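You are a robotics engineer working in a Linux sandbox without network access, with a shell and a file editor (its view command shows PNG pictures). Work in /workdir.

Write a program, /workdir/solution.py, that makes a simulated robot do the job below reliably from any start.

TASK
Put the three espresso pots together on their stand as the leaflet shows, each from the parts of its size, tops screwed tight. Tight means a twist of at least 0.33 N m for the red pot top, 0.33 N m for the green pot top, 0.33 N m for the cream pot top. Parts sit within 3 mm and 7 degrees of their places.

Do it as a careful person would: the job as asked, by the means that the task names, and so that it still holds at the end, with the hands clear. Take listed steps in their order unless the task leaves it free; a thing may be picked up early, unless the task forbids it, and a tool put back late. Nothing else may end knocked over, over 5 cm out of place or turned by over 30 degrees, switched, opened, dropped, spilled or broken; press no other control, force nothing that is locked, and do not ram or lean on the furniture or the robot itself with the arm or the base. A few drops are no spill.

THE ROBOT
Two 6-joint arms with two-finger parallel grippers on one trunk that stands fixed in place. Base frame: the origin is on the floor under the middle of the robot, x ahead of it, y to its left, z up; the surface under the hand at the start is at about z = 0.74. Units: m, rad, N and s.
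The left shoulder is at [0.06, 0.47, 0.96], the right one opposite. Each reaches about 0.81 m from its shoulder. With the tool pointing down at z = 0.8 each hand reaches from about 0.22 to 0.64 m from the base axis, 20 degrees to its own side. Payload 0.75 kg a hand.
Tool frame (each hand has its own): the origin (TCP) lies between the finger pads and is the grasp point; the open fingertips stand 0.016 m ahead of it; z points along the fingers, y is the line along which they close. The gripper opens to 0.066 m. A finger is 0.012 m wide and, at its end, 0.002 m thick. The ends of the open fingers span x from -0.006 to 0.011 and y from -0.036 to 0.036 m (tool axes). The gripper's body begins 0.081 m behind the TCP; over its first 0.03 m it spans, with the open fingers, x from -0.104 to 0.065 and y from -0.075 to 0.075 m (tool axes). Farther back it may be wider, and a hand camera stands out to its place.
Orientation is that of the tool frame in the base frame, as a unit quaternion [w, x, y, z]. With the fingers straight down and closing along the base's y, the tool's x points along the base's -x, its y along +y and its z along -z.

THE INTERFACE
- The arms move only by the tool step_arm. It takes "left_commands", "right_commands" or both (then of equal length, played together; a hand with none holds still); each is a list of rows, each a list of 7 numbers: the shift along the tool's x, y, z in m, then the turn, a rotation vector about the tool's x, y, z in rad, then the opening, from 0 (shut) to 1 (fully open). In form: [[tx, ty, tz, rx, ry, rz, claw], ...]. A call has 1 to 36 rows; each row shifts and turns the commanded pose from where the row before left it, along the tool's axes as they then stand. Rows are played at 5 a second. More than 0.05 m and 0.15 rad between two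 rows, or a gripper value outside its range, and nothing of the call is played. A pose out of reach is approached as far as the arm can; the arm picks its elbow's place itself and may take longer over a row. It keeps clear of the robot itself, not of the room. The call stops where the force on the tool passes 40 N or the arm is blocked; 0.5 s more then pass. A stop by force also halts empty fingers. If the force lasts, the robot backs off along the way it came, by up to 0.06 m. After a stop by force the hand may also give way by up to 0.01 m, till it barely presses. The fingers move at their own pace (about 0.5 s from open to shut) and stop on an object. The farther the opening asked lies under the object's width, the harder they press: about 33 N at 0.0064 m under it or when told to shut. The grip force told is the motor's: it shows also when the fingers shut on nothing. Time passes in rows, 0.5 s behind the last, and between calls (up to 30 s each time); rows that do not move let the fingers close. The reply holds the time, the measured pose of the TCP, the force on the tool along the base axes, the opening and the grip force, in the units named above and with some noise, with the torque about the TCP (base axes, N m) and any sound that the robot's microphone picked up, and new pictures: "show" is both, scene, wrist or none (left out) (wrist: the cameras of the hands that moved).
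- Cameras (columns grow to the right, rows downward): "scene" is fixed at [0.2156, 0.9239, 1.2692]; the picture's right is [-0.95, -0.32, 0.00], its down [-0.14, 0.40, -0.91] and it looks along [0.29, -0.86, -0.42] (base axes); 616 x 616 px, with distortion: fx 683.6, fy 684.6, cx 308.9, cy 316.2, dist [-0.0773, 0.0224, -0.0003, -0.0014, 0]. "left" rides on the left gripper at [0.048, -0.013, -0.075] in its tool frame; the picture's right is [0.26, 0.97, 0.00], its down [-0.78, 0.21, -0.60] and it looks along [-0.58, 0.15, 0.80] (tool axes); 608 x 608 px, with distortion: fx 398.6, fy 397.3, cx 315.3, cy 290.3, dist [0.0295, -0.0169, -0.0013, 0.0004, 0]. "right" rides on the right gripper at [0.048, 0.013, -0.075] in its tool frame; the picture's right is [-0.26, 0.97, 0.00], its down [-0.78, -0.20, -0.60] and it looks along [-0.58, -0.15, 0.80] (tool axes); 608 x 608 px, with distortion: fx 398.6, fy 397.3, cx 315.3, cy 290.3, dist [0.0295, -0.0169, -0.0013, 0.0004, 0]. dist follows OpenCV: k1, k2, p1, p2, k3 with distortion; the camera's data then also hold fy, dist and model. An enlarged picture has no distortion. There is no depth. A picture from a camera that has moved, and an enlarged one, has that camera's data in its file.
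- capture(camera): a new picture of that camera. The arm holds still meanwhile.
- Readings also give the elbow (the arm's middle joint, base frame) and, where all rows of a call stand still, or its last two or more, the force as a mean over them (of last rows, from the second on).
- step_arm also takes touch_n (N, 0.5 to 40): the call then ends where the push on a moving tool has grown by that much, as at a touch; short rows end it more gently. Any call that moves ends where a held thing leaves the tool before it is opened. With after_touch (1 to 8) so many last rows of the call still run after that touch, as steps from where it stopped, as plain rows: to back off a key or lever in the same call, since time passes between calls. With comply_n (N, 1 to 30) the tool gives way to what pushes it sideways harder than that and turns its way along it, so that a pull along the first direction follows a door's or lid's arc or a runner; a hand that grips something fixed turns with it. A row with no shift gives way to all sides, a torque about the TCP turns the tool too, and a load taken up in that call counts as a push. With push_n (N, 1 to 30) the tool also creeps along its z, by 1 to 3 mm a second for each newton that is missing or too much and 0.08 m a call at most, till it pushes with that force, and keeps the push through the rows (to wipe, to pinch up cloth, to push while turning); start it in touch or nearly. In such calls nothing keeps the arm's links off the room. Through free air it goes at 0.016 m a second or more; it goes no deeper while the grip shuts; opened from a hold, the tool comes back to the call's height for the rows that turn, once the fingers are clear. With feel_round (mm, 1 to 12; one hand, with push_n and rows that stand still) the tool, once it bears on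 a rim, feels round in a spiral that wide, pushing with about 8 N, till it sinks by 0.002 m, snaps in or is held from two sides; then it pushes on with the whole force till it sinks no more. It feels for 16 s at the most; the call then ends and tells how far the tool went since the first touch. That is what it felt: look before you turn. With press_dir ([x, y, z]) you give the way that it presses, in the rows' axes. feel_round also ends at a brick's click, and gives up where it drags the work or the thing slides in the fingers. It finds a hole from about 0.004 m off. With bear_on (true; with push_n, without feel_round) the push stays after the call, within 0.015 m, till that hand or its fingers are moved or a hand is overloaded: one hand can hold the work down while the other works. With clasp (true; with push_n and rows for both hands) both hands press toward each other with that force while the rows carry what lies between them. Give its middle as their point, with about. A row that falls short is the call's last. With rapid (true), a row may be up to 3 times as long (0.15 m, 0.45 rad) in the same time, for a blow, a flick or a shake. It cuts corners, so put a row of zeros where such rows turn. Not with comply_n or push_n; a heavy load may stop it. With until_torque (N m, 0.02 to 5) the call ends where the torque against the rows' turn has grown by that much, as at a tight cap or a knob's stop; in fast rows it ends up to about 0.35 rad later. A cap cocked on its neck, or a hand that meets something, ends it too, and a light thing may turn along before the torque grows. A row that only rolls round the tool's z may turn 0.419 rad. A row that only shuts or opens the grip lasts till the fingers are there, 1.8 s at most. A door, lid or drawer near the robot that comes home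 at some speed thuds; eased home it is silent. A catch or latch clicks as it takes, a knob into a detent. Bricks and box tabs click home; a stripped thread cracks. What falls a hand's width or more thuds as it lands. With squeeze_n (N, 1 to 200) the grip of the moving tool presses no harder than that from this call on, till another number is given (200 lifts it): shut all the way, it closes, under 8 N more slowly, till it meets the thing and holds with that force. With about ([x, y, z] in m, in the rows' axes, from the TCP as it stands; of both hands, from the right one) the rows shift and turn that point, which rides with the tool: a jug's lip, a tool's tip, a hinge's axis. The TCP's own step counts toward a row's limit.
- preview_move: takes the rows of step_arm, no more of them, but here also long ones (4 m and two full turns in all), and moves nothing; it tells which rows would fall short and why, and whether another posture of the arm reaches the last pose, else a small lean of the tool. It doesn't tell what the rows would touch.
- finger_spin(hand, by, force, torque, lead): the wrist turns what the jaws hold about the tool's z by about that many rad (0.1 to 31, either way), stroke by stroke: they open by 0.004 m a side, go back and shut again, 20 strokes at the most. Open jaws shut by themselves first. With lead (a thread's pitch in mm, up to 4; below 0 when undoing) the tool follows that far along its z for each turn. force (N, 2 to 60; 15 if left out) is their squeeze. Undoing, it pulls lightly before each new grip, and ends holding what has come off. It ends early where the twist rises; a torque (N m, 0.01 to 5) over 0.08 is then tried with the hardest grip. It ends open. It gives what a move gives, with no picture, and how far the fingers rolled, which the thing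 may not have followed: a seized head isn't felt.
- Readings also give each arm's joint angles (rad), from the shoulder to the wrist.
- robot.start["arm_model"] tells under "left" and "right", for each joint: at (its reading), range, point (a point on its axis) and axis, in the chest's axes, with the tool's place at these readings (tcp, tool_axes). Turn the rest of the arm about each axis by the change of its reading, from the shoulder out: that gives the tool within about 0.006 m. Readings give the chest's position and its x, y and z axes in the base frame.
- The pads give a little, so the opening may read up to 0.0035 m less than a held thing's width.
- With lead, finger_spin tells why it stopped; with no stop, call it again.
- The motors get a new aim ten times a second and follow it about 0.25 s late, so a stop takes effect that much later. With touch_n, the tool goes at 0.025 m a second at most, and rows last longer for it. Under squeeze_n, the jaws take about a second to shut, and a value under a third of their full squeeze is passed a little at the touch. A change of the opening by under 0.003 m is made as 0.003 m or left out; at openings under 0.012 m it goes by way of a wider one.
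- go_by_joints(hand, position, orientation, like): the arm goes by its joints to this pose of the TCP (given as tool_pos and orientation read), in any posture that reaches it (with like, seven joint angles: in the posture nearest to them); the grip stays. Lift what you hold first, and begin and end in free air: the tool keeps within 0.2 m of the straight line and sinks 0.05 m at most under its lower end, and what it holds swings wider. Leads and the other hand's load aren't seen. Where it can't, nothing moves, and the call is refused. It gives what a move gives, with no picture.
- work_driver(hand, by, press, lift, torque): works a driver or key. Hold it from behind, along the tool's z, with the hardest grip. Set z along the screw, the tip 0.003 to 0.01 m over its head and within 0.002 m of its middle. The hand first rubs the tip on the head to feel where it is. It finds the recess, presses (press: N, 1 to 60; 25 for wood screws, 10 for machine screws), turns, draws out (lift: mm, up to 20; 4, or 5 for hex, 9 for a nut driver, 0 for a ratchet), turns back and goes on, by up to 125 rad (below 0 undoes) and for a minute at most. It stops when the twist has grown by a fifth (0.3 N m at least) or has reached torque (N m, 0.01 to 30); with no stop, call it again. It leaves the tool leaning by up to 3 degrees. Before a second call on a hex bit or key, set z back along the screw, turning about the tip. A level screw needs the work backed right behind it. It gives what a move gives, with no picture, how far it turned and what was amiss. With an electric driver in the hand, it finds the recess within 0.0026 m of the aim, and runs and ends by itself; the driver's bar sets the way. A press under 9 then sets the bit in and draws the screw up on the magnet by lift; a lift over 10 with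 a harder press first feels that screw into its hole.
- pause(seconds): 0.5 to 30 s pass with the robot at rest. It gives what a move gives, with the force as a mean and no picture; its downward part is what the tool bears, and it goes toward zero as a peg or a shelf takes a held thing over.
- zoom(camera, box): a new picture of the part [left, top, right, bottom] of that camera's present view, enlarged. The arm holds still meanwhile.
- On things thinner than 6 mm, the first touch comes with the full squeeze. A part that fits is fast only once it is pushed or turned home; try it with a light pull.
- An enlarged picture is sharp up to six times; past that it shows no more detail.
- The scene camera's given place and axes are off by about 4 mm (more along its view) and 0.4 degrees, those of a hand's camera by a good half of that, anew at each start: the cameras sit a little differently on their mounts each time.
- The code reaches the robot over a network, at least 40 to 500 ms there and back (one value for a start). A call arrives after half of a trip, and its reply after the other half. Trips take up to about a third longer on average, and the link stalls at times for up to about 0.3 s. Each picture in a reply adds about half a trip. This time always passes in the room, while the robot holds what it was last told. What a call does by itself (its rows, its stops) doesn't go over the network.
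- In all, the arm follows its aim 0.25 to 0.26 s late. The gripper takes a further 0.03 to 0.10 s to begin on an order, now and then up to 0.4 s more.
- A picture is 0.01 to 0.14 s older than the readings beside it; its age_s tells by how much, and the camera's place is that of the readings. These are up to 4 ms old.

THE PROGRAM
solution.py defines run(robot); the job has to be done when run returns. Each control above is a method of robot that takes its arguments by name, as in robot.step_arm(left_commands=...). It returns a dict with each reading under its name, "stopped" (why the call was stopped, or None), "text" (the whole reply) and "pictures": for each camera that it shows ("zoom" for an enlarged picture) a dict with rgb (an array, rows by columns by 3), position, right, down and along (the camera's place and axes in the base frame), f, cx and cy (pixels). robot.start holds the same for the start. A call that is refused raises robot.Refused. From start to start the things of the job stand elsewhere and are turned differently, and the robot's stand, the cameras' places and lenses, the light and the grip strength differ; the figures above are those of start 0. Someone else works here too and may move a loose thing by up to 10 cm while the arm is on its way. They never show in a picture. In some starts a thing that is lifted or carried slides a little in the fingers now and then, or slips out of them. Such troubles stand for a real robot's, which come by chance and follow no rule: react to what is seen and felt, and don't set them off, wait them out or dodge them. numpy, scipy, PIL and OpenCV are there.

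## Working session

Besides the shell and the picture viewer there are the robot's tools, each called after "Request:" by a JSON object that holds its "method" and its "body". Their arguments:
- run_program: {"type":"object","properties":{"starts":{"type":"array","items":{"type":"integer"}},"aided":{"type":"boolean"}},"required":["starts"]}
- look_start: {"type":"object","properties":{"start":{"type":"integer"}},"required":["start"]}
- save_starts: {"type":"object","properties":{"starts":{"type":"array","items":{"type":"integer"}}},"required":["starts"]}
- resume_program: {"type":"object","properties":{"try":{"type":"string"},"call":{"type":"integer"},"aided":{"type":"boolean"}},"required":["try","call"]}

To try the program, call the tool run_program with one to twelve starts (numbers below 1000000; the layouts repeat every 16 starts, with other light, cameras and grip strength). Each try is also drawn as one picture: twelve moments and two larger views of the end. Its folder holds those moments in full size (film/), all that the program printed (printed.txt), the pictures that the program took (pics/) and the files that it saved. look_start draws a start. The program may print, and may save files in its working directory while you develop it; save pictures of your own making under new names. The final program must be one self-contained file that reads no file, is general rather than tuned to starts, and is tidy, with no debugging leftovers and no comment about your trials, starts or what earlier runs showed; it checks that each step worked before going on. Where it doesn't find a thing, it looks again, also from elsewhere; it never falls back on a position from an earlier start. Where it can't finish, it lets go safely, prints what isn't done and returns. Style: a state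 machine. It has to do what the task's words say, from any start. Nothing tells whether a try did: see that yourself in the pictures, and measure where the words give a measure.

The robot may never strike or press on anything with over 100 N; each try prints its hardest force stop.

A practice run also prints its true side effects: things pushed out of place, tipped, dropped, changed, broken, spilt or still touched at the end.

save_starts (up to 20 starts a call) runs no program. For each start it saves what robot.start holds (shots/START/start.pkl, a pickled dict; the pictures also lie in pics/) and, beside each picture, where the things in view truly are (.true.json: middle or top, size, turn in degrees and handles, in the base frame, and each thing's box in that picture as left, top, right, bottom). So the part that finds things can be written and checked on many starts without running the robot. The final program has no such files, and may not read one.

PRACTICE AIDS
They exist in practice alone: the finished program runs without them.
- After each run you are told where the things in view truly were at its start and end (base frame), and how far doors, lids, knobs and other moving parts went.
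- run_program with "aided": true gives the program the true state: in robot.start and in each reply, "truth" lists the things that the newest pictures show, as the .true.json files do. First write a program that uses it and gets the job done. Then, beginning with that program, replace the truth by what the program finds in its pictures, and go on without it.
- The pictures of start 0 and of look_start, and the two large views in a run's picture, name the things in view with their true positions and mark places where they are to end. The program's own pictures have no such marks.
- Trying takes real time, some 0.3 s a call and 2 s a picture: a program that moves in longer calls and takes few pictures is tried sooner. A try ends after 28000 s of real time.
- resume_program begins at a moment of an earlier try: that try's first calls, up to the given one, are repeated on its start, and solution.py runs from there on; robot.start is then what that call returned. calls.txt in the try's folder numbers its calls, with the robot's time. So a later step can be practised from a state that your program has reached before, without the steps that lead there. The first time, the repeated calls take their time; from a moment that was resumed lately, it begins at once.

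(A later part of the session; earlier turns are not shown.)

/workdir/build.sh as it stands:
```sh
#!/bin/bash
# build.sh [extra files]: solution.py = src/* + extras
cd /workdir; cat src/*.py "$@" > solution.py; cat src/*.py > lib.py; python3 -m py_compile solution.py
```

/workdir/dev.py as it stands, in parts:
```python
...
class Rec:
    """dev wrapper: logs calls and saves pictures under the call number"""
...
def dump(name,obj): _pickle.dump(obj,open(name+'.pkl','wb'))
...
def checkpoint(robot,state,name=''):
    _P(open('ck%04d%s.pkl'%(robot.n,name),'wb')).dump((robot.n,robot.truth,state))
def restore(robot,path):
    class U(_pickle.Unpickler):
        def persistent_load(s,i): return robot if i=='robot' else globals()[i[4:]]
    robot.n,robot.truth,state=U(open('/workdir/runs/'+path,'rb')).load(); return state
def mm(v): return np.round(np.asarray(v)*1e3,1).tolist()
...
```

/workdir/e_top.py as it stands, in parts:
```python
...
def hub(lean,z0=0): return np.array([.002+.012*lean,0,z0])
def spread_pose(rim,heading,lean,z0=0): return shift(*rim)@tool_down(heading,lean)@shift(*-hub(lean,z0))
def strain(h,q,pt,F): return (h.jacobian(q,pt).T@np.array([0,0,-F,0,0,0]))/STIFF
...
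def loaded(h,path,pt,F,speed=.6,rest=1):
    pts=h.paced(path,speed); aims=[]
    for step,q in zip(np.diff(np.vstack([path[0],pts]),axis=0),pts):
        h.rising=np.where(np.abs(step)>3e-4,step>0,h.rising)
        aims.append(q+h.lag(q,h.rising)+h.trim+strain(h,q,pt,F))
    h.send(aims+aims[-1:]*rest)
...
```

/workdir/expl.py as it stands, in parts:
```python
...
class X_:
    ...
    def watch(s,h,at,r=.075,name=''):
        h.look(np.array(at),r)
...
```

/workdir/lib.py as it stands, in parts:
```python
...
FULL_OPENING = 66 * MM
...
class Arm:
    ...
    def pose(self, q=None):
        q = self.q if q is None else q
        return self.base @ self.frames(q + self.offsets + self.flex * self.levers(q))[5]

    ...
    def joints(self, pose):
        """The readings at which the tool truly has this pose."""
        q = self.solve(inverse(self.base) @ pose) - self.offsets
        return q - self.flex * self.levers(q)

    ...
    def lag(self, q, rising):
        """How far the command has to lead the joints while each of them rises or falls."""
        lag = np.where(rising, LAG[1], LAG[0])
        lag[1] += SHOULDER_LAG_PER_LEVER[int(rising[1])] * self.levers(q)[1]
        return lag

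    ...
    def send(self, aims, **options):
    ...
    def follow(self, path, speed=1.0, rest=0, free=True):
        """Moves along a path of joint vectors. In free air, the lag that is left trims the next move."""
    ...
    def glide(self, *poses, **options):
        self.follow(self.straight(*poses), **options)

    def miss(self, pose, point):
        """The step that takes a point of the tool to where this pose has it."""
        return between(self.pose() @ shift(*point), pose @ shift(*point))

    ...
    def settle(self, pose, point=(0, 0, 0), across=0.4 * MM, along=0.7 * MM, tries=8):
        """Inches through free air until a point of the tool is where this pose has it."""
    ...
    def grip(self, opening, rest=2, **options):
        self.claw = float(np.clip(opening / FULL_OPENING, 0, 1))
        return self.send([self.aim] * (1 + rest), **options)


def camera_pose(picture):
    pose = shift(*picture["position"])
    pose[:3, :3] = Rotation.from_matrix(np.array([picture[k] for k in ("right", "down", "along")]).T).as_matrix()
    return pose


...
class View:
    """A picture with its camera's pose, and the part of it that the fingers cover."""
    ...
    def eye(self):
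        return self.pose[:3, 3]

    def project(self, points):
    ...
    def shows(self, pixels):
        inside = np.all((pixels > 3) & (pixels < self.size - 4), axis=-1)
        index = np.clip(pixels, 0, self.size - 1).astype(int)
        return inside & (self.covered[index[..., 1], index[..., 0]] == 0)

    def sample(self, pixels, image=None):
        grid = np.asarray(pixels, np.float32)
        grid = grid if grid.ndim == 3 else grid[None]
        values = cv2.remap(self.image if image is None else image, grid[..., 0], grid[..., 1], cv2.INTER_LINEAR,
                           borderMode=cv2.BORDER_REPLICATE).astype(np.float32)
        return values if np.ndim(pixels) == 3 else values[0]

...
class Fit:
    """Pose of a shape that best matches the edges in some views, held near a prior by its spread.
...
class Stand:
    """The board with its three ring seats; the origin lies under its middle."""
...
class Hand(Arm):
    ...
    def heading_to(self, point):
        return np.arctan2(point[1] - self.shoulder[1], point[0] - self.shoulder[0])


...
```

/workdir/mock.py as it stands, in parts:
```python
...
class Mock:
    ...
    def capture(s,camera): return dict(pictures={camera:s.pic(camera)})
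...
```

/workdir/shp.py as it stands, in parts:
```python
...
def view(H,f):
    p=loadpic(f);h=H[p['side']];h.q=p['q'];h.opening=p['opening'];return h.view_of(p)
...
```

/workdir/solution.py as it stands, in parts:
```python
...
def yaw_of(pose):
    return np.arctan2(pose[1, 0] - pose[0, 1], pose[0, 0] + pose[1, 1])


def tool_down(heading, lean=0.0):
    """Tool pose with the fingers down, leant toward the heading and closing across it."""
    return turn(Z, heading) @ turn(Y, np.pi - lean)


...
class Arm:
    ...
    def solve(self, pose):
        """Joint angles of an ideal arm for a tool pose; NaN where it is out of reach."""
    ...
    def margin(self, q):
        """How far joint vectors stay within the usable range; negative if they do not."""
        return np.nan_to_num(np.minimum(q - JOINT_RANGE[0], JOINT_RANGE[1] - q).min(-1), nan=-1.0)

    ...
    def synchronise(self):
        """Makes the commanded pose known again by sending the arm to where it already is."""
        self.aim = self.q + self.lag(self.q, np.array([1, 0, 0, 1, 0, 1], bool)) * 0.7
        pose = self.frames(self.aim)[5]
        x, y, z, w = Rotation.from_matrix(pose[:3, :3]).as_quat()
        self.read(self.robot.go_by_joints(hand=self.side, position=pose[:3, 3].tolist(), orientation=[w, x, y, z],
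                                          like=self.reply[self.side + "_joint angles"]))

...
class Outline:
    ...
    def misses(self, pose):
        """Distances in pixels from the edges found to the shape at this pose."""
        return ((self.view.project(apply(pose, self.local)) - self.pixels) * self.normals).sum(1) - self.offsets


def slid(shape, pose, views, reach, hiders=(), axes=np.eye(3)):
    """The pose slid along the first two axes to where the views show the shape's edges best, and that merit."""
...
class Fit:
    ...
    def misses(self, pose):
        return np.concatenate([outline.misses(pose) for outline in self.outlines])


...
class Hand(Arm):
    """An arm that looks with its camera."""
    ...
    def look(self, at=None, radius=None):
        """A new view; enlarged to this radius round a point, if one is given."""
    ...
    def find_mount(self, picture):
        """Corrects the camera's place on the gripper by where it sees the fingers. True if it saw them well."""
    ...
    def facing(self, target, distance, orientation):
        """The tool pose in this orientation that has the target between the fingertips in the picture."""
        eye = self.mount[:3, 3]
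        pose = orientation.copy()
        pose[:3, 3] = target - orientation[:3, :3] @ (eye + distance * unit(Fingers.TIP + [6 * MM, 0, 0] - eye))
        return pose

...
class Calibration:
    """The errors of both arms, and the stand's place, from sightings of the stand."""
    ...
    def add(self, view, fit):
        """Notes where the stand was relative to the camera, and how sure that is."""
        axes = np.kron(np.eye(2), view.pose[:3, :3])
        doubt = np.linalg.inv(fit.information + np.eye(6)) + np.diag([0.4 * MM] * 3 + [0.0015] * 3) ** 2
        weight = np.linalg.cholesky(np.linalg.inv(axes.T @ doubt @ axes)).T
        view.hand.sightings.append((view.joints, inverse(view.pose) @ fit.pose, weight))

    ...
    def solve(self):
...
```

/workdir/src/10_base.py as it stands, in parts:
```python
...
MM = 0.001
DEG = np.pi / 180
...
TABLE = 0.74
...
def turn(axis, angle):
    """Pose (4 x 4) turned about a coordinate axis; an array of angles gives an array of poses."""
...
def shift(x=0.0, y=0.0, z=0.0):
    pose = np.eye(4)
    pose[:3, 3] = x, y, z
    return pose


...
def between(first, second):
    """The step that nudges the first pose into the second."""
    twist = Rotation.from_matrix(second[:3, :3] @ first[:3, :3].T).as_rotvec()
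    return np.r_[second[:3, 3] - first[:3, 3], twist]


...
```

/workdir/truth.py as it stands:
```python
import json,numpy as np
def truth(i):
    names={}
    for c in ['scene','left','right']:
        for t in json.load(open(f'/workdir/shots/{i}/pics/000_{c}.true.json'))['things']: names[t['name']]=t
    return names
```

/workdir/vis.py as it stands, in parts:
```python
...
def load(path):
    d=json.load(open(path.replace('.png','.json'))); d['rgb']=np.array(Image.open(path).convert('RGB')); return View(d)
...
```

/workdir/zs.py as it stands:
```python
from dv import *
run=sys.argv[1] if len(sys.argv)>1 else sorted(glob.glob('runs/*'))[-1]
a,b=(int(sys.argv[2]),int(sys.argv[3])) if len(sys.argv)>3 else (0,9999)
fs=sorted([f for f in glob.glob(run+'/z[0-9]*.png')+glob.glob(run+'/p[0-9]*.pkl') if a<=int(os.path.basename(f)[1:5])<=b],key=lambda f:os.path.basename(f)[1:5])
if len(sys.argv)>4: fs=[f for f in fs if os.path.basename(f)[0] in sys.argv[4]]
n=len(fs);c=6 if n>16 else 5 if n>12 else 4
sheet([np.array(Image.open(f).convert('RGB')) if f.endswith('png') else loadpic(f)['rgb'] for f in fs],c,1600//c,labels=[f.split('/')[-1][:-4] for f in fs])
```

```bash
cd /workdir; python3 - <<'E'
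import json,glob,numpy as np
D=[]
for f in glob.glob('runs/0[0-3]*/log.jsonl'):
    for l in open(f):
        d=json.loads(l)
        if 'left_force' in d and d['call']=='step_arm':
            for s in('left','right'):
                if s+'_commands' in d['kw'] and d[s+'_tool_pos'][2]>.9:
                    q=d[s+'_joint angles'];F=d[s+'_force']
                    D.append((q[3],np.hypot(*F[:2]),F[2],int(f.split('start')[1].split('/')[0])))
D=np.array(D)
for a in np.arange(.4,2.6,.15):
    m=D[(D[:,0]>=a)&(D[:,0]<a+.15)]
    if len(m): print('%.2f'%a,len(m),np.percentile(m[:,1],[50,90,100]).round(0),np.percentile(m[:,2],[0,10,50,90,100]).round(1))
E
```

```text
Traceback (most recent call last):
  File "<stdin>", line 6, in <module>
KeyError: 'call'
```

```bash
cd /workdir; python3 - <<'E'
import json,glob,numpy as np
D=[]
for f in glob.glob('runs/0[0-3]*/log.jsonl'):
    for l in open(f):
        d=json.loads(l)
        if 'left_force' in d and d.get('call')=='step_arm':
            for s in('left','right'):
                if s+'_commands' in d['kw'] and d[s+'_tool_pos'][2]>.88:
                    q=d[s+'_joint angles'];F=d[s+'_force']
                    D.append((q[3],np.hypot(*F[:2]),F[2],int(f.split('start')[1].split('/')[0])))
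D=np.array(D)
for a in np.arange(.4,2.6,.15):
    m=D[(D[:,0]>=a)&(D[:,0]<a+.15)]
    if len(m): print('%.2f'%a,len(m),np.percentile(m[:,1],[50,90,100]).round(0),np.percentile(m[:,2],[0,10,50,90,100]).round(1))
E
```

```text
0.55 59 [23. 27. 30.] [-8.3 -6.7 -4.6  0.2  4.4]
0.70 193 [11. 25. 31.] [-8.  -5.6 -0.5  4.6 28.7]
0.85 72 [13. 23. 28.] [-7.2 -6.  -1.2  4.7 17.3]
1.00 25 [12. 19. 20.] [-8.6 -8.1 -3.3  0.4  4.4]
1.15 35 [15. 20. 21.] [-8.2 -7.4 -3.2  0.1  2.7]
1.30 12 [ 1. 18. 18.] [-8.4 -8.1 -6.9 -1.1  4.5]
1.45 37 [12. 15. 18.] [-8.1 -7.5 -1.7  1.7  4.7]
1.60 167 [ 3.  7. 16.] [-9.3 -3.2  0.3  2.4  4.6]
1.75 142 [ 2. 12. 14.] [-8.9 -6.6  0.9  5.3  6.2]
1.90 57 [ 9. 13. 15.] [-9.2 -7.9 -2.8  4.1  6.3]
2.05 75 [10. 11. 13.] [-10.4  -7.1   1.8   4.8   6.2]
2.20 20 [ 2. 12. 12.] [-10.   -8.8  -1.5   5.3   5.7]
2.35 10 [ 3.  9. 12.] [-9.4 -7.2 -0.5  6.   6.5]
2.50 4 [ 3.  8. 10.] [-9.5 -9.4 -5.5  3.1  5.2]
```

```bash
cd /workdir; cat > exp.py <<'E'
def run(robot):
    robot=Rec(robot); s=restore(robot,'034_start0/ck0470.pkl'); robot.scene=s.scene
    P=s.parts; h,o=s.hands; k=2; b=P['top',k]; bo=P['boiler',k]; c=bo.pose[:3,3]; H=b.shape.height
    lean=.85; half=.42; az=h.heading_to(c); pt=hub(lean); rim=s.rim.copy()
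    def arc(a,b_): return h.joints(np.array([spread_pose(rim,az+x,lean) for x in np.linspace(a,b_,9)]))
    def rp(t,G):
        r=h.reply; e=h.aim-h.q-h.lag(h.q,h.rising)-h.trim
        print(t,robot.n,'off',mm(-h.miss(G,pt)[:3]),np.round(-h.miss(G,pt)[3:]*1e3).astype(int).tolist(),'e',np.round(e*1e3).astype(int).tolist(),'F %.0f %.0f'%(np.hypot(*r['left_force'][:2]),r['left_force'][2]),'Tz',r['left_wrist_torque'][2],'op',mm(h.opening))
    G=spread_pose(rim,az+half,lean); print(h.joints(G)); h.glide(G,speed=.4); h.settle(G,pt,across=.001,along=.002,tries=3)
    for n in range(22):
        rim[2]=s.rim[2]-min(.006,.00036*n)
        G=spread_pose(rim,az+half,lean); q=h.joints(G); Fp=14 if n<13 else 22
        try:
            h.claw=.051/FULL_OPENING; h.send([q+h.lag(q,h.rising)+h.trim+strain(h,q,pt,F) for F in(0,0,4,8)])
            h.claw=.057/FULL_OPENING; h.send([q+h.lag(q,h.rising)+h.trim+strain(h,q,pt,F) for F in(12,Fp)])
            if n%4==0: rp('press',G)
            loaded(h,arc(half,-half),pt,Fp); rp('turn %d'%n,spread_pose(rim,az-half,lean))
            if n%2==0 or n>14: s.watch(o,c+[0,0,.07],.1)
            q=arc(-half,-half)[0]; h.claw=.051/FULL_OPENING; h.send([q+h.lag(q,h.rising)+h.trim+strain(h,q,pt,F) for F in(8,0)])
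        except Trouble as e: print(n,'stop')
        h.grip(.034,rest=1)
        h.follow(np.vstack([h.q,arc(-half,half)]),rest=1); h.settle(G,pt,across=.001,along=.002,tries=2)
    s.watch(o,c+[0,0,.07],.1)
    checkpoint(robot,s)
E
./build.sh dev.py expl.py e_top.py exp.py; python3 mock.py 034_start0 470 | tail -1
```

```text
turn 21 657 off [-10.0, 16.2, -60.2] [104, 72, -9] e [-3, -13, 7, -37, -3, 29] F 0 0 Tz 0 op 57.0
```

Request:
{"method": "resume_program", "body": {"try": "034_start0", "call": 470, "aided": true}}

```text
start 0: the program ran to its end; ended at 949 s after 179 calls; force stops 0; side effects: none; picture: runs/036_start0/film.png
truly, at the start (base frame, m): pot stand middle [0.471, -0.042, 0.749], turned -71.0 degrees; small pot boiler middle [0.518, 0.223, 0.773], turned -152.0 degrees; small coffee basket middle [0.712, -0.334, 0.763], turned -54.0 degrees; small gasket middle [0.459, -0.348, 0.757], turned -91.0 degrees; small filter disc middle [0.377, -0.434, 0.757], turned -91.0 degrees; red pot lid middle [0.564, -0.542, 0.756], turned -92.0 degrees; medium pot boiler middle [0.761, 0.249, 0.769], turned 99.0 degrees; medium coffee basket middle [0.712, -0.418, 0.767], turned 77.0 degrees; medium gasket middle [0.457, -0.436, 0.757], turned -91.0 degrees; medium filter disc middle [0.38, -0.258, 0.757], turned -91.0 degrees; green pot lid middle [0.414, -0.554, 0.756], turned 140.0 degrees; large pot boiler middle [0.358, 0.27, 0.781], turned -4.0 degrees; large coffee basket middle [0.755, -0.571, 0.771], turned 111.0 degrees; large gasket middle [0.46, -0.26, 0.757], turned -91.0 degrees; large filter disc middle [0.379, -0.346, 0.757], turned -91.0 degrees; cream pot lid middle [0.541, -0.349, 0.764], turned -91.0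 degrees
truly, at the end (base frame, m): pot stand middle [0.471, -0.042, 0.749], turned -72.0 degrees; small pot boiler middle [0.396, 0.009, 0.777], turned -178.0 degrees; small coffee basket middle [0.397, 0.01, 0.783], turned -5.0 degrees; small gasket middle [0.397, 0.01, 0.805], turned -50.0 degrees; small filter disc middle [0.396, 0.009, 0.806], turned -78.0 degrees; red pot lid middle [0.564, -0.542, 0.756], turned -92.0 degrees; medium pot boiler middle [0.761, 0.249, 0.769], turned 99.0 degrees; medium coffee basket middle [0.712, -0.418, 0.767], turned 77.0 degrees; medium gasket middle [0.457, -0.436, 0.757], turned -91.0 degrees; medium filter disc middle [0.381, -0.258, 0.757], turned -91.0 degrees; green pot lid middle [0.414, -0.554, 0.756], turned 140.0 degrees; large pot boiler middle [0.524, -0.024, 0.785], turned 8.0 degrees; cream pot lid middle [0.541, -0.349, 0.764], turned -91.0 degrees; red pot top middle [0.365, 0.392, 0.779], turned -179.0 degrees; green pot top middle [0.499, 0.347, 0.783], turned 89.0 degrees; cream pot top middle [0.53, -0.031, 0.849], turned -49.0 degrees
[-1, 40, 6, 6, 20, 9] F 17 17 Tz 0.29 op 52.4
turn 1 484 off [-0.0, 2.2, -0.4] [8, -2, -5] e [-2, 37, 17, 7, 9, -4] F 18 16 Tz 0.28 op 54.5
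turn 2 491 off [0.4, 1.9, -0.4] [13, -2, -10] e [-2, 32, 28, -1, 0, 0] F 17 14 Tz 0.3 op 54.3
turn 3 499 off [-0.9, 0.6, -0.7] [17, -8, -10] e [3, 34, 25, -12, 6, 6] F 15 15 Tz 0.26 op 53.0
press 505 off [-0.8, -1.1, -0.9] [0, -5, -1] e [3, 32, 18, -25, 17, 10] F 14 16 Tz -0.26 op 52.6
turn 4 506 off [-1.2, 1.2, -0.4] [12, 2, 0] e [2, 38, 18, -5, 9, 14] F 13 15 Tz 0.29 op 53.6
turn 5 514 off [-1.1, 2.5, -0.8] [12, 3, -2] e [-1, 39, 14, -1, 7, 8] F 13 14 Tz 0.31 op 53.8
turn 6 521 off [-0.7, 1.6, -0.3] [9, 6, 5] e [1, 37, 19, -5, 9, 20] F 14 16 Tz 0.32 op 54.7
turn 7 530 off [-0.9, 1.7, 0.1] [14, 6, -1] e [0, 36, 25, -11, 0, 21] F 15 14 Tz 0.23 op 54.9
press 537 off [-1.2, 0.7, -1.7] [8, -2, -1] e [2, 35, 14, -23, 12, 4] F 2 15 Tz -0.03 op 50.9
turn 8 538 off [-2.2, 2.8, 0.2] [14, 5, -3] e [0, 43, 10, -3, 4, 10] F 15 16 Tz 0.31 op 54.9
turn 9 547 off [-0.1, 2.0, 0.2] [5, 7, -2] e [-3, 36, 22, 7, 2, 6] F 19 15 Tz 0.27 op 54.9
turn 10 554 off [-0.9, 1.6, -0.9] [16, -15, -17] e [1, 38, 15, 0, 10, -16] F 15 14 Tz 0.28 op 52.8
turn 11 563 off [-1.0, 2.3, 0.1] [7, 4, 1] e [-1, 41, 11, 6, 11, 6] F 14 15 Tz 0.27 op 54.0
press 569 off [-0.1, 0.8, -1.1] [17, -6, -9] e [1, 33, 20, -21, 10, -13] F 3 14 Tz -0.24 op 51.7
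turn 12 570 off [-0.3, 1.3, -0.8] [14, -16, -18] e [0, 35, 19, 3, 9, -19] F 15 15 Tz 0.33 op 52.4
turn 13 579 off [-1.1, 3.2, -0.2] [16, 1, -6] e [-1, 60, 27, 1, 11, 8] F 20 22 Tz 0.27 op 53.8
turn 14 586 off [-1.4, 3.6, 0.5] [14, -7, -12] e [-2, 65, 17, 12, 17, -12] F 20 22 Tz 0.36 op 54.9
turn 15 594 off [0.2, 3.7, 0.5] [8, 9, 0] e [-5, 59, 29, 13, 9, 6] F 19 22 Tz 0.59 op 54.3
press 602 off [-1.1, 1.0, -1.1] [-3, 6, 6] e [0, 57, 24, -21, 23, 8] F 16 24 Tz 0.1 op 51.5
turn 16 603 off [-2.5, 3.3, -0.5] [5, 11, -1] e [-2, 65, 13, 24, 18, -2] F 12 20 Tz 0.72 op 51.9
turn 17 611 off [-0.3, 4.6, 0.5] [13, 5, 1] e [-4, 64, 21, 5, 15, 10] F 21 23 Tz 0.88 op 54.1
turn 18 619 off [0.3, 4.0, 0.7] [9, 9, -3] e [-6, 58, 32, 12, 4, 6] F 23 23 Tz 0.83 op 53.6
turn 19 627 off [-1.0, 4.4, 0.5] [11, 11, 6] e [-3, 65, 19, 5, 15, 18] F 21 22 Tz 0.79 op 53.8
press 634 off [0.5, 1.1, 0.0] [-1, -5, 3] e [0, 56, 24, -34, 27, 12] F 13 26 Tz -0.14 op 52.8
turn 20 635 off [-0.4, 4.4, 0.7] [8, 5, 1] e [-5, 64, 19, 14, 16, 3] F 18 23 Tz 0.66 op 54.0
turn 21 643 off [0.4, 4.3, 1.1] [10, 10, -2] e [-6, 59, 32, 9, 4, 10] F 13 22 Tz 0.75 op 54.3
```

```bash
cd /workdir; python3 zs.py
```

```text
(no output)
```

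View /workdir/v/a.png

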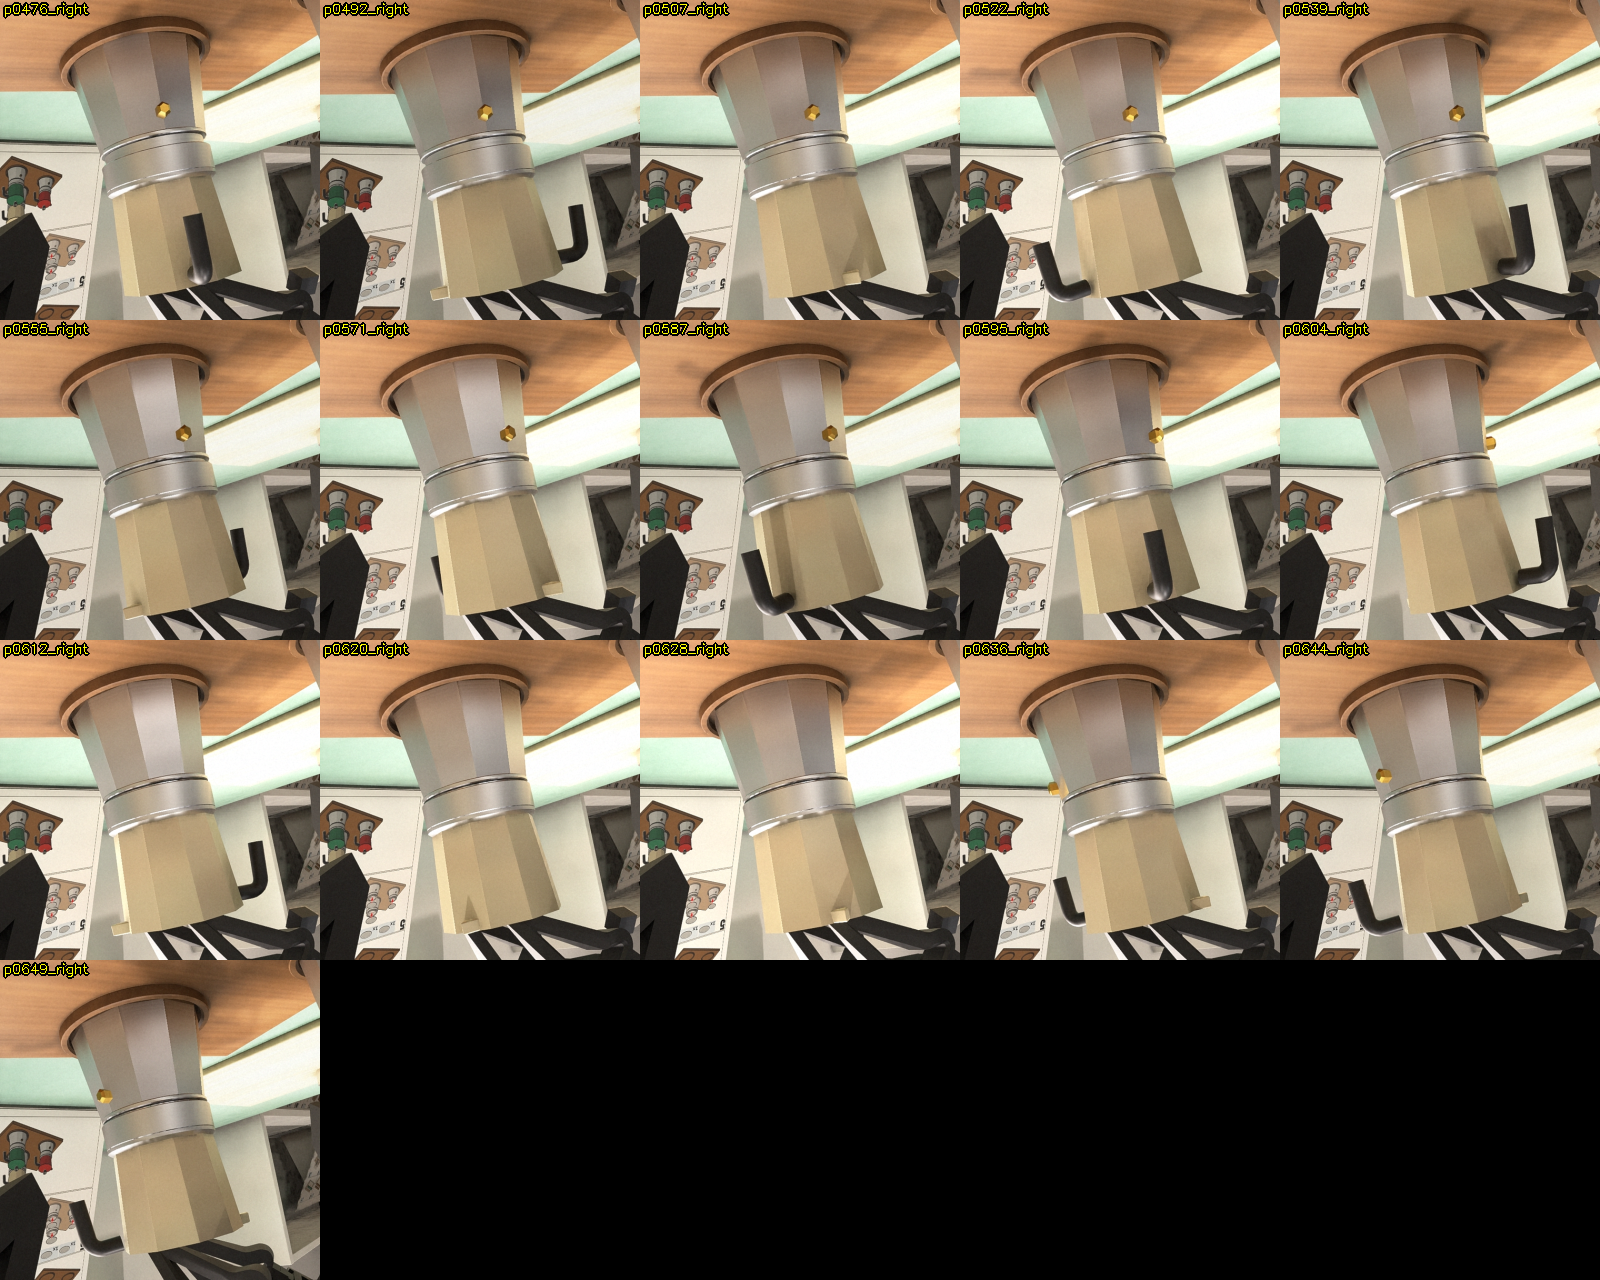

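```bash
cd /workdir; sed -n 1,72p fitstand.py | cut -c1-220; ls runs/007_start5 | head -70; cat runs/007_start5/solution.py | sed -n '/^def run/,$p'
```

```text
from vis import *
import glob,pickle,sys
from scipy.optimize import least_squares
S0=np.array([.471,-.042,.74]);RS=Rz(np.radians(-71))
shape=np.r_[-74,-55,66,-53.5,-2.5,54.5,37.2,41.3,45.5,4.6,18,12.5,.6]/1e3
def model(sh,cam):
    X=[];T=[];K=[];B=[]
    up=np.array([0,0,1.])
    for i in range(3):
        c=sh[2*i:2*i+2];ro=sh[6+i];ri=ro-sh[9]
        for r,z,side,b in((ro,sh[10],1,1),(ri,sh[10],-1,1),(ro,sh[11],1,-1),(ri,sh[11],-1,-1)):
            x,t,e=circle([*c,z],r); d=cam-x; d/=np.linalg.norm(d,axis=1)[:,None]
            X.append(x);T.append(t);f=(e*d).sum(1);K.append(f*side>.15);B.append(0*x+up*b)
    C=np.array([[1,1],[-1,1],[-1,-1],[1,-1]])*[.125-sh[12],.1085-sh[12]]
    for i in range(4):
        for z,s in((sh[11]-sh[12],-1),(sh[12],1)):
            x,t=seg([*C[i],z],[*C[(i+1)%4],z],40);e=np.cross(t,[0,0,1]);f=(e*(cam-x)).sum(1)
            X.append(x);T.append(t);K.append((f*s>0)&(s<0));B.append(e)
    return np.vstack(X)@RS.T+S0,np.vstack(T)@RS.T,np.concatenate(K),np.vstack(B)@RS.T
def sedges(v,X,T,B,L):
    u=v.project(X); t=v.project(X+1e-4*T)-u; t/=np.linalg.norm(t,axis=1)[:,None]+1e-12
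    n=np.c_[-t[:,1],t[:,0]]; n*=np.sign(((v.project(X+1e-4*B)-u)*n).sum(1))[:,None]
    s=np.arange(-L-1,L+1.01,0.5);prof=0
    for k in (-1.5,0,1.5):
        q=(u[:,None]+n[:,None]*s[None,:,None]+k*t[:,None]).astype(np.float32)
        prof=prof+cv2.remap(v.img,q[...,0],q[...,1],cv2.INTER_LINEAR,borderMode=cv2.BORDER_REPLICATE).mean(2)/3
    g=prof[:,2:]-prof[:,:-2]; s=s[1:-1]
    pk=(g[:,1:-1]>=g[:,:-2])&(g[:,1:-1]>g[:,2:])&(g[:,1:-1]>2.5)
    sc=np.where(pk,np.abs(g[:,1:-1])*np.exp(-.5*(s[1:-1]/L)**2),0)
    i=sc.argmax(1)+1; r=np.arange(len(u))
    a,b,c=g[r,i-1],g[r,i],g[r,i+1]
    off=s[i]+.25*(a-c)/np.minimum(a-2*b+c,-1e-6)
    ok=(sc.max(1)>0)&(u[:,0]>3)&(u[:,1]>3)&(u[:,0]<v.w-4)&(u[:,1]<v.h-4)&(((X-v.p)@v.R)[:,2]>.02)&(b<45)
    return u+n*off[:,None],n,np.where(ok,b,0)
def setpose(v,x): v.R=rv(x[3:])@v.R0; v.p=v.p0+x[:3]
def fit(v,sh,x,Ls):
    for L in Ls:
        setpose(v,x);X,T,K,B=model(sh,(v.p-S0)@RS)
        u,n,w=sedges(v,X,T,B,L);K&=w>0
        def f(x):
            setpose(v,x);return ((v.project(X[K])-u[K])*n[K]).sum(1)
        r=least_squares(f,x,loss='cauchy',f_scale=L/6,x_scale=.01,max_nfev=8);x=r.x
    setpose(v,x)
    return x,(u,n,K),np.median(np.abs(r.fun))
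if __name__=='__main__':
    fs,xs,_=pickle.load(open('stand0.pkl','rb'))
    V=[load(f) for f in fs]
    xs=[np.r_[-.005,-.009,.008,np.radians([-1.2,-.6,3.2])] if 'left' in f else np.r_[0,.011,.004,np.radians([.6,-2.2,2.3])] for f in fs]
    for it in range(4):
        ms=[]
        for i,v in enumerate(V):
            xs[i],m,e=fit(v,shape,xs[i],(24,18,12,8,6,4,3) if it<2 else (4,3,2));ms.append(m)
            if it==3:print(fs[i][-13:],(xs[i][:3]*1e3).round(1),np.degrees(xs[i][3:]).round(2),m[2].sum(),round(e,2))
        ns=len(shape)
        def fv(i,sh,x):
            v=V[i];u,n,K=ms[i];setpose(v,x);X=model(sh,(v.p-S0)@RS)[0];return ((v.project(X[K])-u[K])*n[K]).sum(1)
        for _ in range(5):
            H=np.eye(ns)*1e4;g=np.zeros(ns);keep=[]
            for i in range(len(V)):
                z=np.r_[shape,xs[i]];r=fv(i,shape,xs[i])
                J=np.array([(fv(i,(z+d)[:ns],(z+d)[ns:])-r)/1e-6 for d in np.eye(len(z))*1e-6]).T
                w=1/(1+(r/.5)**2);A=J.T@(J*w[:,None]);b=J.T@(w*r);Ai=np.linalg.inv(A[ns:,ns:])
                H+=A[:ns,:ns]-A[:ns,ns:]@Ai@A[ns:,:ns];g+=b[:ns]-A[:ns,ns:]@Ai@b[ns:];keep.append((Ai,A[ns:,:ns],b[ns:]))
            H[10,10]+=1e12;H[12,12]+=1e12
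            d=-np.linalg.solve(H,g);shape=shape+d
            for i,(Ai,A,b) in enumerate(keep): xs[i]=xs[i]-Ai@(b+A@d)
        print(shape*1e3)
    pickle.dump((fs,xs,shape),open('stand1.pkl','wb'))
    ims=[]
    for i in (5,16):
        v=V[i];setpose(v,xs[i]);X,T,K,B=model(shape,(v.p-S0)@RS);ims.append(draw(v,X[K],col=(0,0,255)))
    Image.fromarray(np.hstack(ims)).save('v/a.png')
cal.pkl
calls.txt
film
film.png
log.jsonl
p0005_park.pkl
p0007_stand.pkl
p0009_stand.pkl
p0011_stand.pkl
p0013_stand.pkl
p0015_stand.pkl
p0017_stand.pkl
p0020_stand.pkl
p0022_stand.pkl
p0024_park.pkl
p0026_stand.pkl
p0028_stand.pkl
p0030_stand.pkl
p0032_stand.pkl
p0034_stand.pkl
p0036_stand.pkl
p0039_stand.pkl
p0041_stand.pkl
p0044_survey.pkl
p0046_survey.pkl
p0048_survey.pkl
p0050_survey.pkl
p0052_survey.pkl
p0054_survey.pkl
p0057_small_pot_boiler.pkl
p0061_small_pot_boiler.pkl
p0065_medium_pot_boiler.pkl
p0069_medium_pot_boiler.pkl
p0073_large_pot_boiler.pkl
p0077_large_pot_boiler.pkl
p0081_survey.pkl
p0083_survey.pkl
p0085_survey.pkl
p0087_survey.pkl
p0089_survey.pkl
p0091_survey.pkl
p0094_small_coffee_basket.pkl
p0098_small_coffee_basket.pkl
p0102_small_filter_disc.pkl
p0106_small_filter_disc.pkl
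p0110_red_pot_lid.pkl
p0114_red_pot_lid.pkl
p0118_medium_gasket.pkl
p0122_medium_gasket.pkl
p0126_green_pot_lid.pkl
p0130_green_pot_lid.pkl
p0134_large_filter_disc.pkl
p0138_large_filter_disc.pkl
p0142_cream_pot_lid.pkl
p0146_cream_pot_lid.pkl
pics
printed.txt
solution.py
truth.pkl
def run(robot):
    robot=Rec(robot); T=dict(robot.truth)
    hands=[Hand(robot,s) for s in('left','right')]
    st=T['pot stand']; stand=shift(*st['centre'][:2],TABLE)@turn(Z,st['yaw']*DEG)
    cal=Calibration(hands,stand); dump('truth',T)
    def go(h,P): h.follow(np.linspace(h.goal,h.joints(P),20),rest=1)
    def park(h): go(h,shift(.3,-h.mirror*.47,1.03)@tool_down(0))
    def snap(h,name,at=None,r=None):
        keep={}
        vo=h.view_of; h.view_of=lambda p:(keep.update(p=p),vo(p))[1]
        v=h.look(at,r); del h.view_of
        savepic(robot,keep['p'],name,side=h.side,q=h.q,opening=h.opening); return v,keep['p']
    for h in hands:
        h.synchronise(); park(h)
    for h in hands:
        print(h.find_mount(snap(h,'park')[1]),h.mount[:3,3]*1e3)
        c=stand[:3,3]; az=h.heading_to(c)
        for k,(dist,lean,roll,side) in enumerate([(.33,0,0,0),(.25,.1,-1.,0),(.25,.1,1.,0),(.22,.35,0,.3),(.22,.35,0,-.3),(.22,.4,2.2,0),(.22,.4,-2.2,0),(.2,-.2,0,0)]):
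            for extra in np.arange(0,.9,.05):
                P=h.facing(cal.stand[:3,3],dist,tool_down(az,lean+extra)@turn(X,side)@turn(Z,roll))
                if h.margin(h.joints(P))>.08:break
            else: continue
            if P[2,3]<.86: P[2,3]=.86
            if h.margin(h.joints(P))<0: continue
            go(h,P); v,_=snap(h,'stand')
            best=None
            starts=[cal.stand] if k>0 else [nudged(cal.stand,np.array([x,y,0,0,0,0])*.018) for x in(-1,0,1) for y in(-1,0,1)]
            for s0 in starts:
                f=Fit(Stand(),s0,[.02]*3+[.06]*3,[v],np.array([14,10,7,5,3,2,1.5])*MM)
                if best is None or f.support>best.support:best=f
            print(h.side,k,round(extra,2),best.count,round(best.support,2),between(cal.stand,best.pose)*1e3)
            if best.support>.45: cal.add(v,best);cal.solve()
        park(h)
    for h in hands: print(h.offsets*1e3,h.flex*1e3)
    print(between(stand,cal.stand)*1e3,np.abs(cal.misses(cal.values)[27:]).mean())
    dump('cal',dict(stand=cal.stand,**{h.side:(h.offsets,h.flex,h.mount,h.sightings) for h in hands}))
    for h in hands:
        for dy,x in((.12,.38),(.3,.36),(.48,.38),(.48,.6),(.3,.62),(.1,.6)):
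            c=np.array([x,cal.stand[1,3]-h.mirror*dy,TABLE]);az=h.heading_to(c)
            for lean in np.arange(-.25,.9,.05):
                P=h.facing(c,.34,tool_down(az*.6,lean))
                if h.margin(h.joints(P))>.08:break
            go(h,P);snap(h,'survey')
        for n,t in T.items():
            c=np.array(t['centre'])
            if n=='pot stand' or ('boiler' in n)!=(h.side=='left'):continue
            if 'boiler' not in n and (len(n)+int(st['yaw']))%2: continue
            az=h.heading_to(c)
            for roll in(-.9,.9):
                for lean in np.arange(0,.9,.05):
                    P=h.facing(c,.18 if 'boiler' in n else .165,tool_down(az,lean)@turn(Z,roll))
                    P[2,3]=max(P[2,3],.86 if 'boiler' in n else .835)
                    if h.margin(h.joints(P))>.08:break
                if lean>.3:continue
                up=shift(z=.04)
                h.glide(up@h.pose(h.goal)) if h.pose()[2,3]<.88 else 0
                go(h,up@P);h.glide(P,rest=1);snap(h,n.replace(' ','_'),c,max(t['size'])*.6+.012)
        h.glide(up@h.pose(h.goal));park(h)
```

```bash
cd /workdir; cat > src/45_search.py <<'E'


# ---------------------------------------------------------------- searching the table

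class Plan:
    """A view redrawn as seen from straight above, where every level circle is a circle again."""

    SIZE, STEP = 512, 1.25 * MM
    WAVES = 2 * np.pi * (np.fft.fftfreq(SIZE, STEP)[None] + 1j * np.fft.fftfreq(SIZE, STEP)[:, None])
    WAVE_NUMBERS = np.linspace(0, np.abs(WAVES).max(), 2000)
    WAVE_INDEX = np.searchsorted(WAVE_NUMBERS, np.abs(WAVES[:, :SIZE // 2 + 1]) * 0.9999)

    def __init__(self, view, middle=None):
        self.view, self.eye = view, view.eye
        if middle is None:
            middle = view.eye + view.pose[:3, 2] * 0.85 * (TABLE - view.eye[2]) / view.pose[2, 2]
        self.corner = np.array(middle[:2]) - self.STEP * self.SIZE / 2
        x, y = np.meshgrid(*(self.corner[:, None] + self.STEP * np.arange(self.SIZE)))
        pixels = view.project(np.stack([x, y, 0 * x + TABLE], -1))
        picture = view.sample(pixels)
        self.shown = cv2.erode(view.shows(pixels).astype(np.float32), np.ones((5, 5)))
        slope = cv2.Sobel(picture, -1, 1, 0) + 1j * cv2.Sobel(picture, -1, 0, 1)
        field = (slope ** 2).mean(2) * self.shown
        contrast = np.sqrt(np.abs(field)) + 1e-6
        faint = 4 * np.median(contrast[self.shown > 0]) + 8 if self.shown.any() else 1
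        self.edges = field / contrast ** 2 * np.tanh(contrast / faint)
        blur = np.exp(-0.5 * (0.8 * MM * np.abs(self.WAVES)) ** 2 - 2j * np.angle(self.WAVES))
        self.spectrum = fft.rfft2(-fft.ifft2(fft.fft2(self.edges) * blur).real.astype(np.float32))

    def onto(self, area, picture, height):
        """A picture in this plan's pixels, carried over to the area's grid for things at a height."""
        gain = (self.eye[2] - TABLE) / (self.eye[2] - height)
        start = (self.eye[:2] + (area.corner - self.eye[:2]) * gain - self.corner) / self.STEP
        matrix = np.c_[np.eye(2) * gain * area.STEP / self.STEP, start]
        return cv2.warpAffine(picture, matrix, area.size, flags=cv2.INTER_LINEAR | cv2.WARP_INVERSE_MAP)

    def circles(self, area, radius, height):
        """How well a level circle is seen round each point of the area, from 0 to 1."""
        radius = radius * (self.eye[2] - TABLE) / (self.eye[2] - height)
        ring = special.jv(2, self.WAVE_NUMBERS * radius).astype(np.float32)[self.WAVE_INDEX]
        return self.onto(area, fft.irfft2(self.spectrum * ring), height)


class Area:
    """A grid on a part of the table."""

    STEP = 1.5 * MM

    def __init__(self, low, high):
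        self.corner = np.array(low[:2], float)
        self.size = tuple(((high[:2] - self.corner) / self.STEP).astype(int).tolist())

    def peaks(self, score, count, apart=15 * MM):
        """The places of the highest peaks, each with its index into the score."""
        width = 2 * int(apart / self.STEP) + 1
        rows, columns = np.nonzero((score == cv2.dilate(score, np.ones((width, width)))) & (score > 0.02))
        order = np.argsort(-score[rows, columns])[:count]
        return [(self.corner + self.STEP * np.array([c, r]), (r, c)) for r, c in zip(rows[order], columns[order])]


def find_stand(view, middle):
    """The fit of the stand, searched by its three rings round a point of the table; None if it isn't seen."""
    plan, area = Plan(view, middle), Area(middle - 0.3, middle + 0.3)
    rings = [sum(plan.circles(area, outer - inset, TABLE + Stand.RING_TOP - MM) for inset in (0, Stand.RING_WALL))
             for outer in Stand.OUTER]
    rings = [cv2.GaussianBlur(np.maximum(ring, 0) ** 0.5, (0, 0), 1.0) for ring in rings]
    yaws = np.arange(0, 360, 2) * DEG
    best, best_yaw = np.zeros((2,) + rings[0].shape, np.float32)
    for yaw in yaws:
        seats = Stand.SEATS @ turn(Z, yaw)[:2, :2].T / area.STEP
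        score = sum(cv2.warpAffine(ring, np.c_[np.eye(2), -seat], area.size) for ring, seat in zip(rings, seats))
        best_yaw[score > best] = yaw
        best = np.maximum(best, score)
    fits = [Fit(Stand(), shift(*place, TABLE) @ turn(Z, best_yaw[index]), [0.01, 0.01, 0.003, 0.005, 0.005, 0.05], [view],
                np.array([6, 5, 4, 3, 3]) * MM) for place, index in area.peaks(best, 4, 5 * MM)]
    return max((fit for fit in fits if fit.support > 0.3), key=lambda fit: fit.support, default=None)
E
sed -i 's/^from scipy.optimize import least_squares/from scipy import fft, special/' src/10_base.py; ./build.sh; cat > t_stand.py <<'E'
from dv import *
from truth import truth
import time
for i in range(16):
    s=pickle.load(open(f'shots/{i}/start.pkl','rb')); p=s['pictures']['scene']; v=View(p,camera_pose(p)); t=truth(i)['pot stand']
    t0=time.time(); f=find_stand(v,np.array([.5,0,TABLE]))
    S=shift(*t['centre'][:2],TABLE)@turn(Z,t['yaw']*DEG)
    print(i,f and (round(f.support,2),between(S,f.pose)*1e3),round(time.time()-t0,1))
E
python3 t_stand.py
```

```text
0 (np.float64(0.84), array([12.61 , -2.215, -1.979,  4.188,  0.841,  6.966])) 0.3
1 (np.float64(0.83), array([  5.72 , -15.445,   3.927,  -3.712,  -2.492,  -6.449])) 0.3
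2 (np.float64(0.84), array([  7.075, -10.337,   1.94 ,  -0.235,  -1.056,   0.312])) 0.3
3 (np.float64(0.81), array([ 6.674, -5.247, -0.347, -0.21 ,  0.734, -6.199])) 0.3
4 (np.float64(0.86), array([1.109, 7.185, 2.763, 1.794, 0.01 , 9.006])) 0.3
5 (np.float64(0.83), array([  3.822, -10.513,   0.047,   0.827,  -1.997, -14.098])) 0.3
6 (np.float64(0.83), array([ 8.484, 11.039,  0.238,  1.594, -0.599, -5.673])) 0.3
7 (np.float64(0.81), array([ 15.059, -10.973,   4.4  ,  -5.519,  -3.934,  -2.299])) 0.3
8 (np.float64(0.86), array([ 7.267,  7.35 ,  0.16 ,  2.622,  2.418, -9.831])) 0.3
9 (np.float64(0.82), array([-8.548, -2.435,  4.939,  0.5  , -2.491,  8.5  ])) 0.3
10 (np.float64(0.86), array([13.824, -3.877,  0.537, -1.429, -0.752, 17.768])) 0.3
11 (np.float64(0.87), array([-1.411,  1.252, -5.12 ,  2.351,  3.345,  8.529])) 0.3
12 (np.float64(0.88), array([-1.499, -0.62 , -1.261, -1.981,  1.984,  5.666])) 0.3
13 (np.float64(0.87), array([  8.226, -11.237,   0.333,  -3.301,  -0.789,  -2.152])) 0.3
14 (np.float64(0.83), array([ 2.848,  5.691,  0.884,  2.981, -0.216,  9.832])) 0.3
15 (np.float64(0.58), array([  1.298, -24.944,   1.737,  -0.542,  -0.087,  -3.855])) 0.3
```

```bash
cd /workdir; cat > exp.py <<'E'
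def run(robot):
    robot=Rec(robot); dump('truth',dict(robot.truth))
    p=robot.start['pictures']['scene']; f=find_stand(View(p,camera_pose(p)),np.array([.5,0,TABLE]))
    stand=shift(*f.pose[:2,3],TABLE)@turn(Z,yaw_of(f.pose))
    hands=[Hand(robot,s) for s in('left','right')]
    def go(h,P,rest=1): h.follow(np.linspace(h.q,h.joints(P),20),rest=rest)
    def park(h): go(h,shift(.3,-h.mirror*.47,1.03)@tool_down(0),0)
    for h in hands:
        h.synchronise(); park(h); print('mount',h.find_mount(robot.capture(camera=h.side)['pictures'][h.side]),end=' ')
    cal=Calibration(hands,stand)
    for h in hands:
        az=h.heading_to(stand[:3,3])
        for k,(dist,lean,roll,side) in enumerate([(.33,0,0,0),(.25,.1,-1.,0),(.22,.4,-2.2,0),(.22,.35,0,.3),(.22,.8,0,0),(.22,.35,0,-.3),(.25,.1,1.,0),(.22,.4,2.2,0)]):
            for extra in np.arange(0,.9,.05):
                P=h.facing(cal.stand[:3,3],dist,tool_down(az,lean+extra)@turn(X,side)@turn(Z,roll))
                P[2,3]=max(P[2,3],.87)
                if h.margin(h.joints(P))>.08:break
            else: print('--',end=' '); continue
            go(h,P); v=h.look()
            f=Fit(Stand(),slid(Stand(),cal.stand,[v],.06 if not h.sightings else .03)[0],[.02]*3+[.06]*3,[v],np.array([10,7,5,3,2,1.5])*MM)
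            print('%.2f'%f.support,end=' ')
            if f.support>.45: cal.add(v,f);cal.solve()
        views=[]
        for dy,x in((.12,.36),(.32,.34),(.52,.36),(.52,.6),(.32,.6),(.1,.58)):
            c=np.array([x,-h.mirror*dy,TABLE]);az=h.heading_to(c)
            for lean in np.arange(-.25,.9,.05):
                P=h.facing(c,.34,tool_down(az*.6,lean))
                if h.margin(h.joints(P))>.08:break
            go(h,P);h.look()
        park(h)
    dump('cal',dict(stand=cal.stand,**{h.side:(h.offsets,h.flex,h.base,h.mount,h.sightings) for h in hands}))
    print('resid %.2f'%np.abs(cal.misses(cal.values)[51:]).mean())
E
./build.sh dev.py exp.py; echo '{"n":0,"left_opening":1}' >/dev/null; python3 - <<'E'
import sys; sys.argv=['x']
from mock import *
os.makedirs('/tmp/mock',exist_ok=True);os.chdir('/tmp/mock')
runpy.run_path('/workdir/solution.py')['run'](Mock(pickle.load(open('/workdir/shots/0/start.pkl','rb'))))
E
```

```text
mount False mount False 0.00 0.00 0.00 0.00 -- 0.00 0.00 0.00 0.00 0.00 0.00 0.00 -- 0.00 0.00 0.00 resid nan
/workdir/solution.py:878: RuntimeWarning: Mean of empty slice.
  print('resid %.2f'%np.abs(cal.misses(cal.values)[51:]).mean())
numpy/_core/_methods.py:144: RuntimeWarning: invalid value encountered in scalar divide
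  ret = ret.dtype.type(ret / rcount)
```

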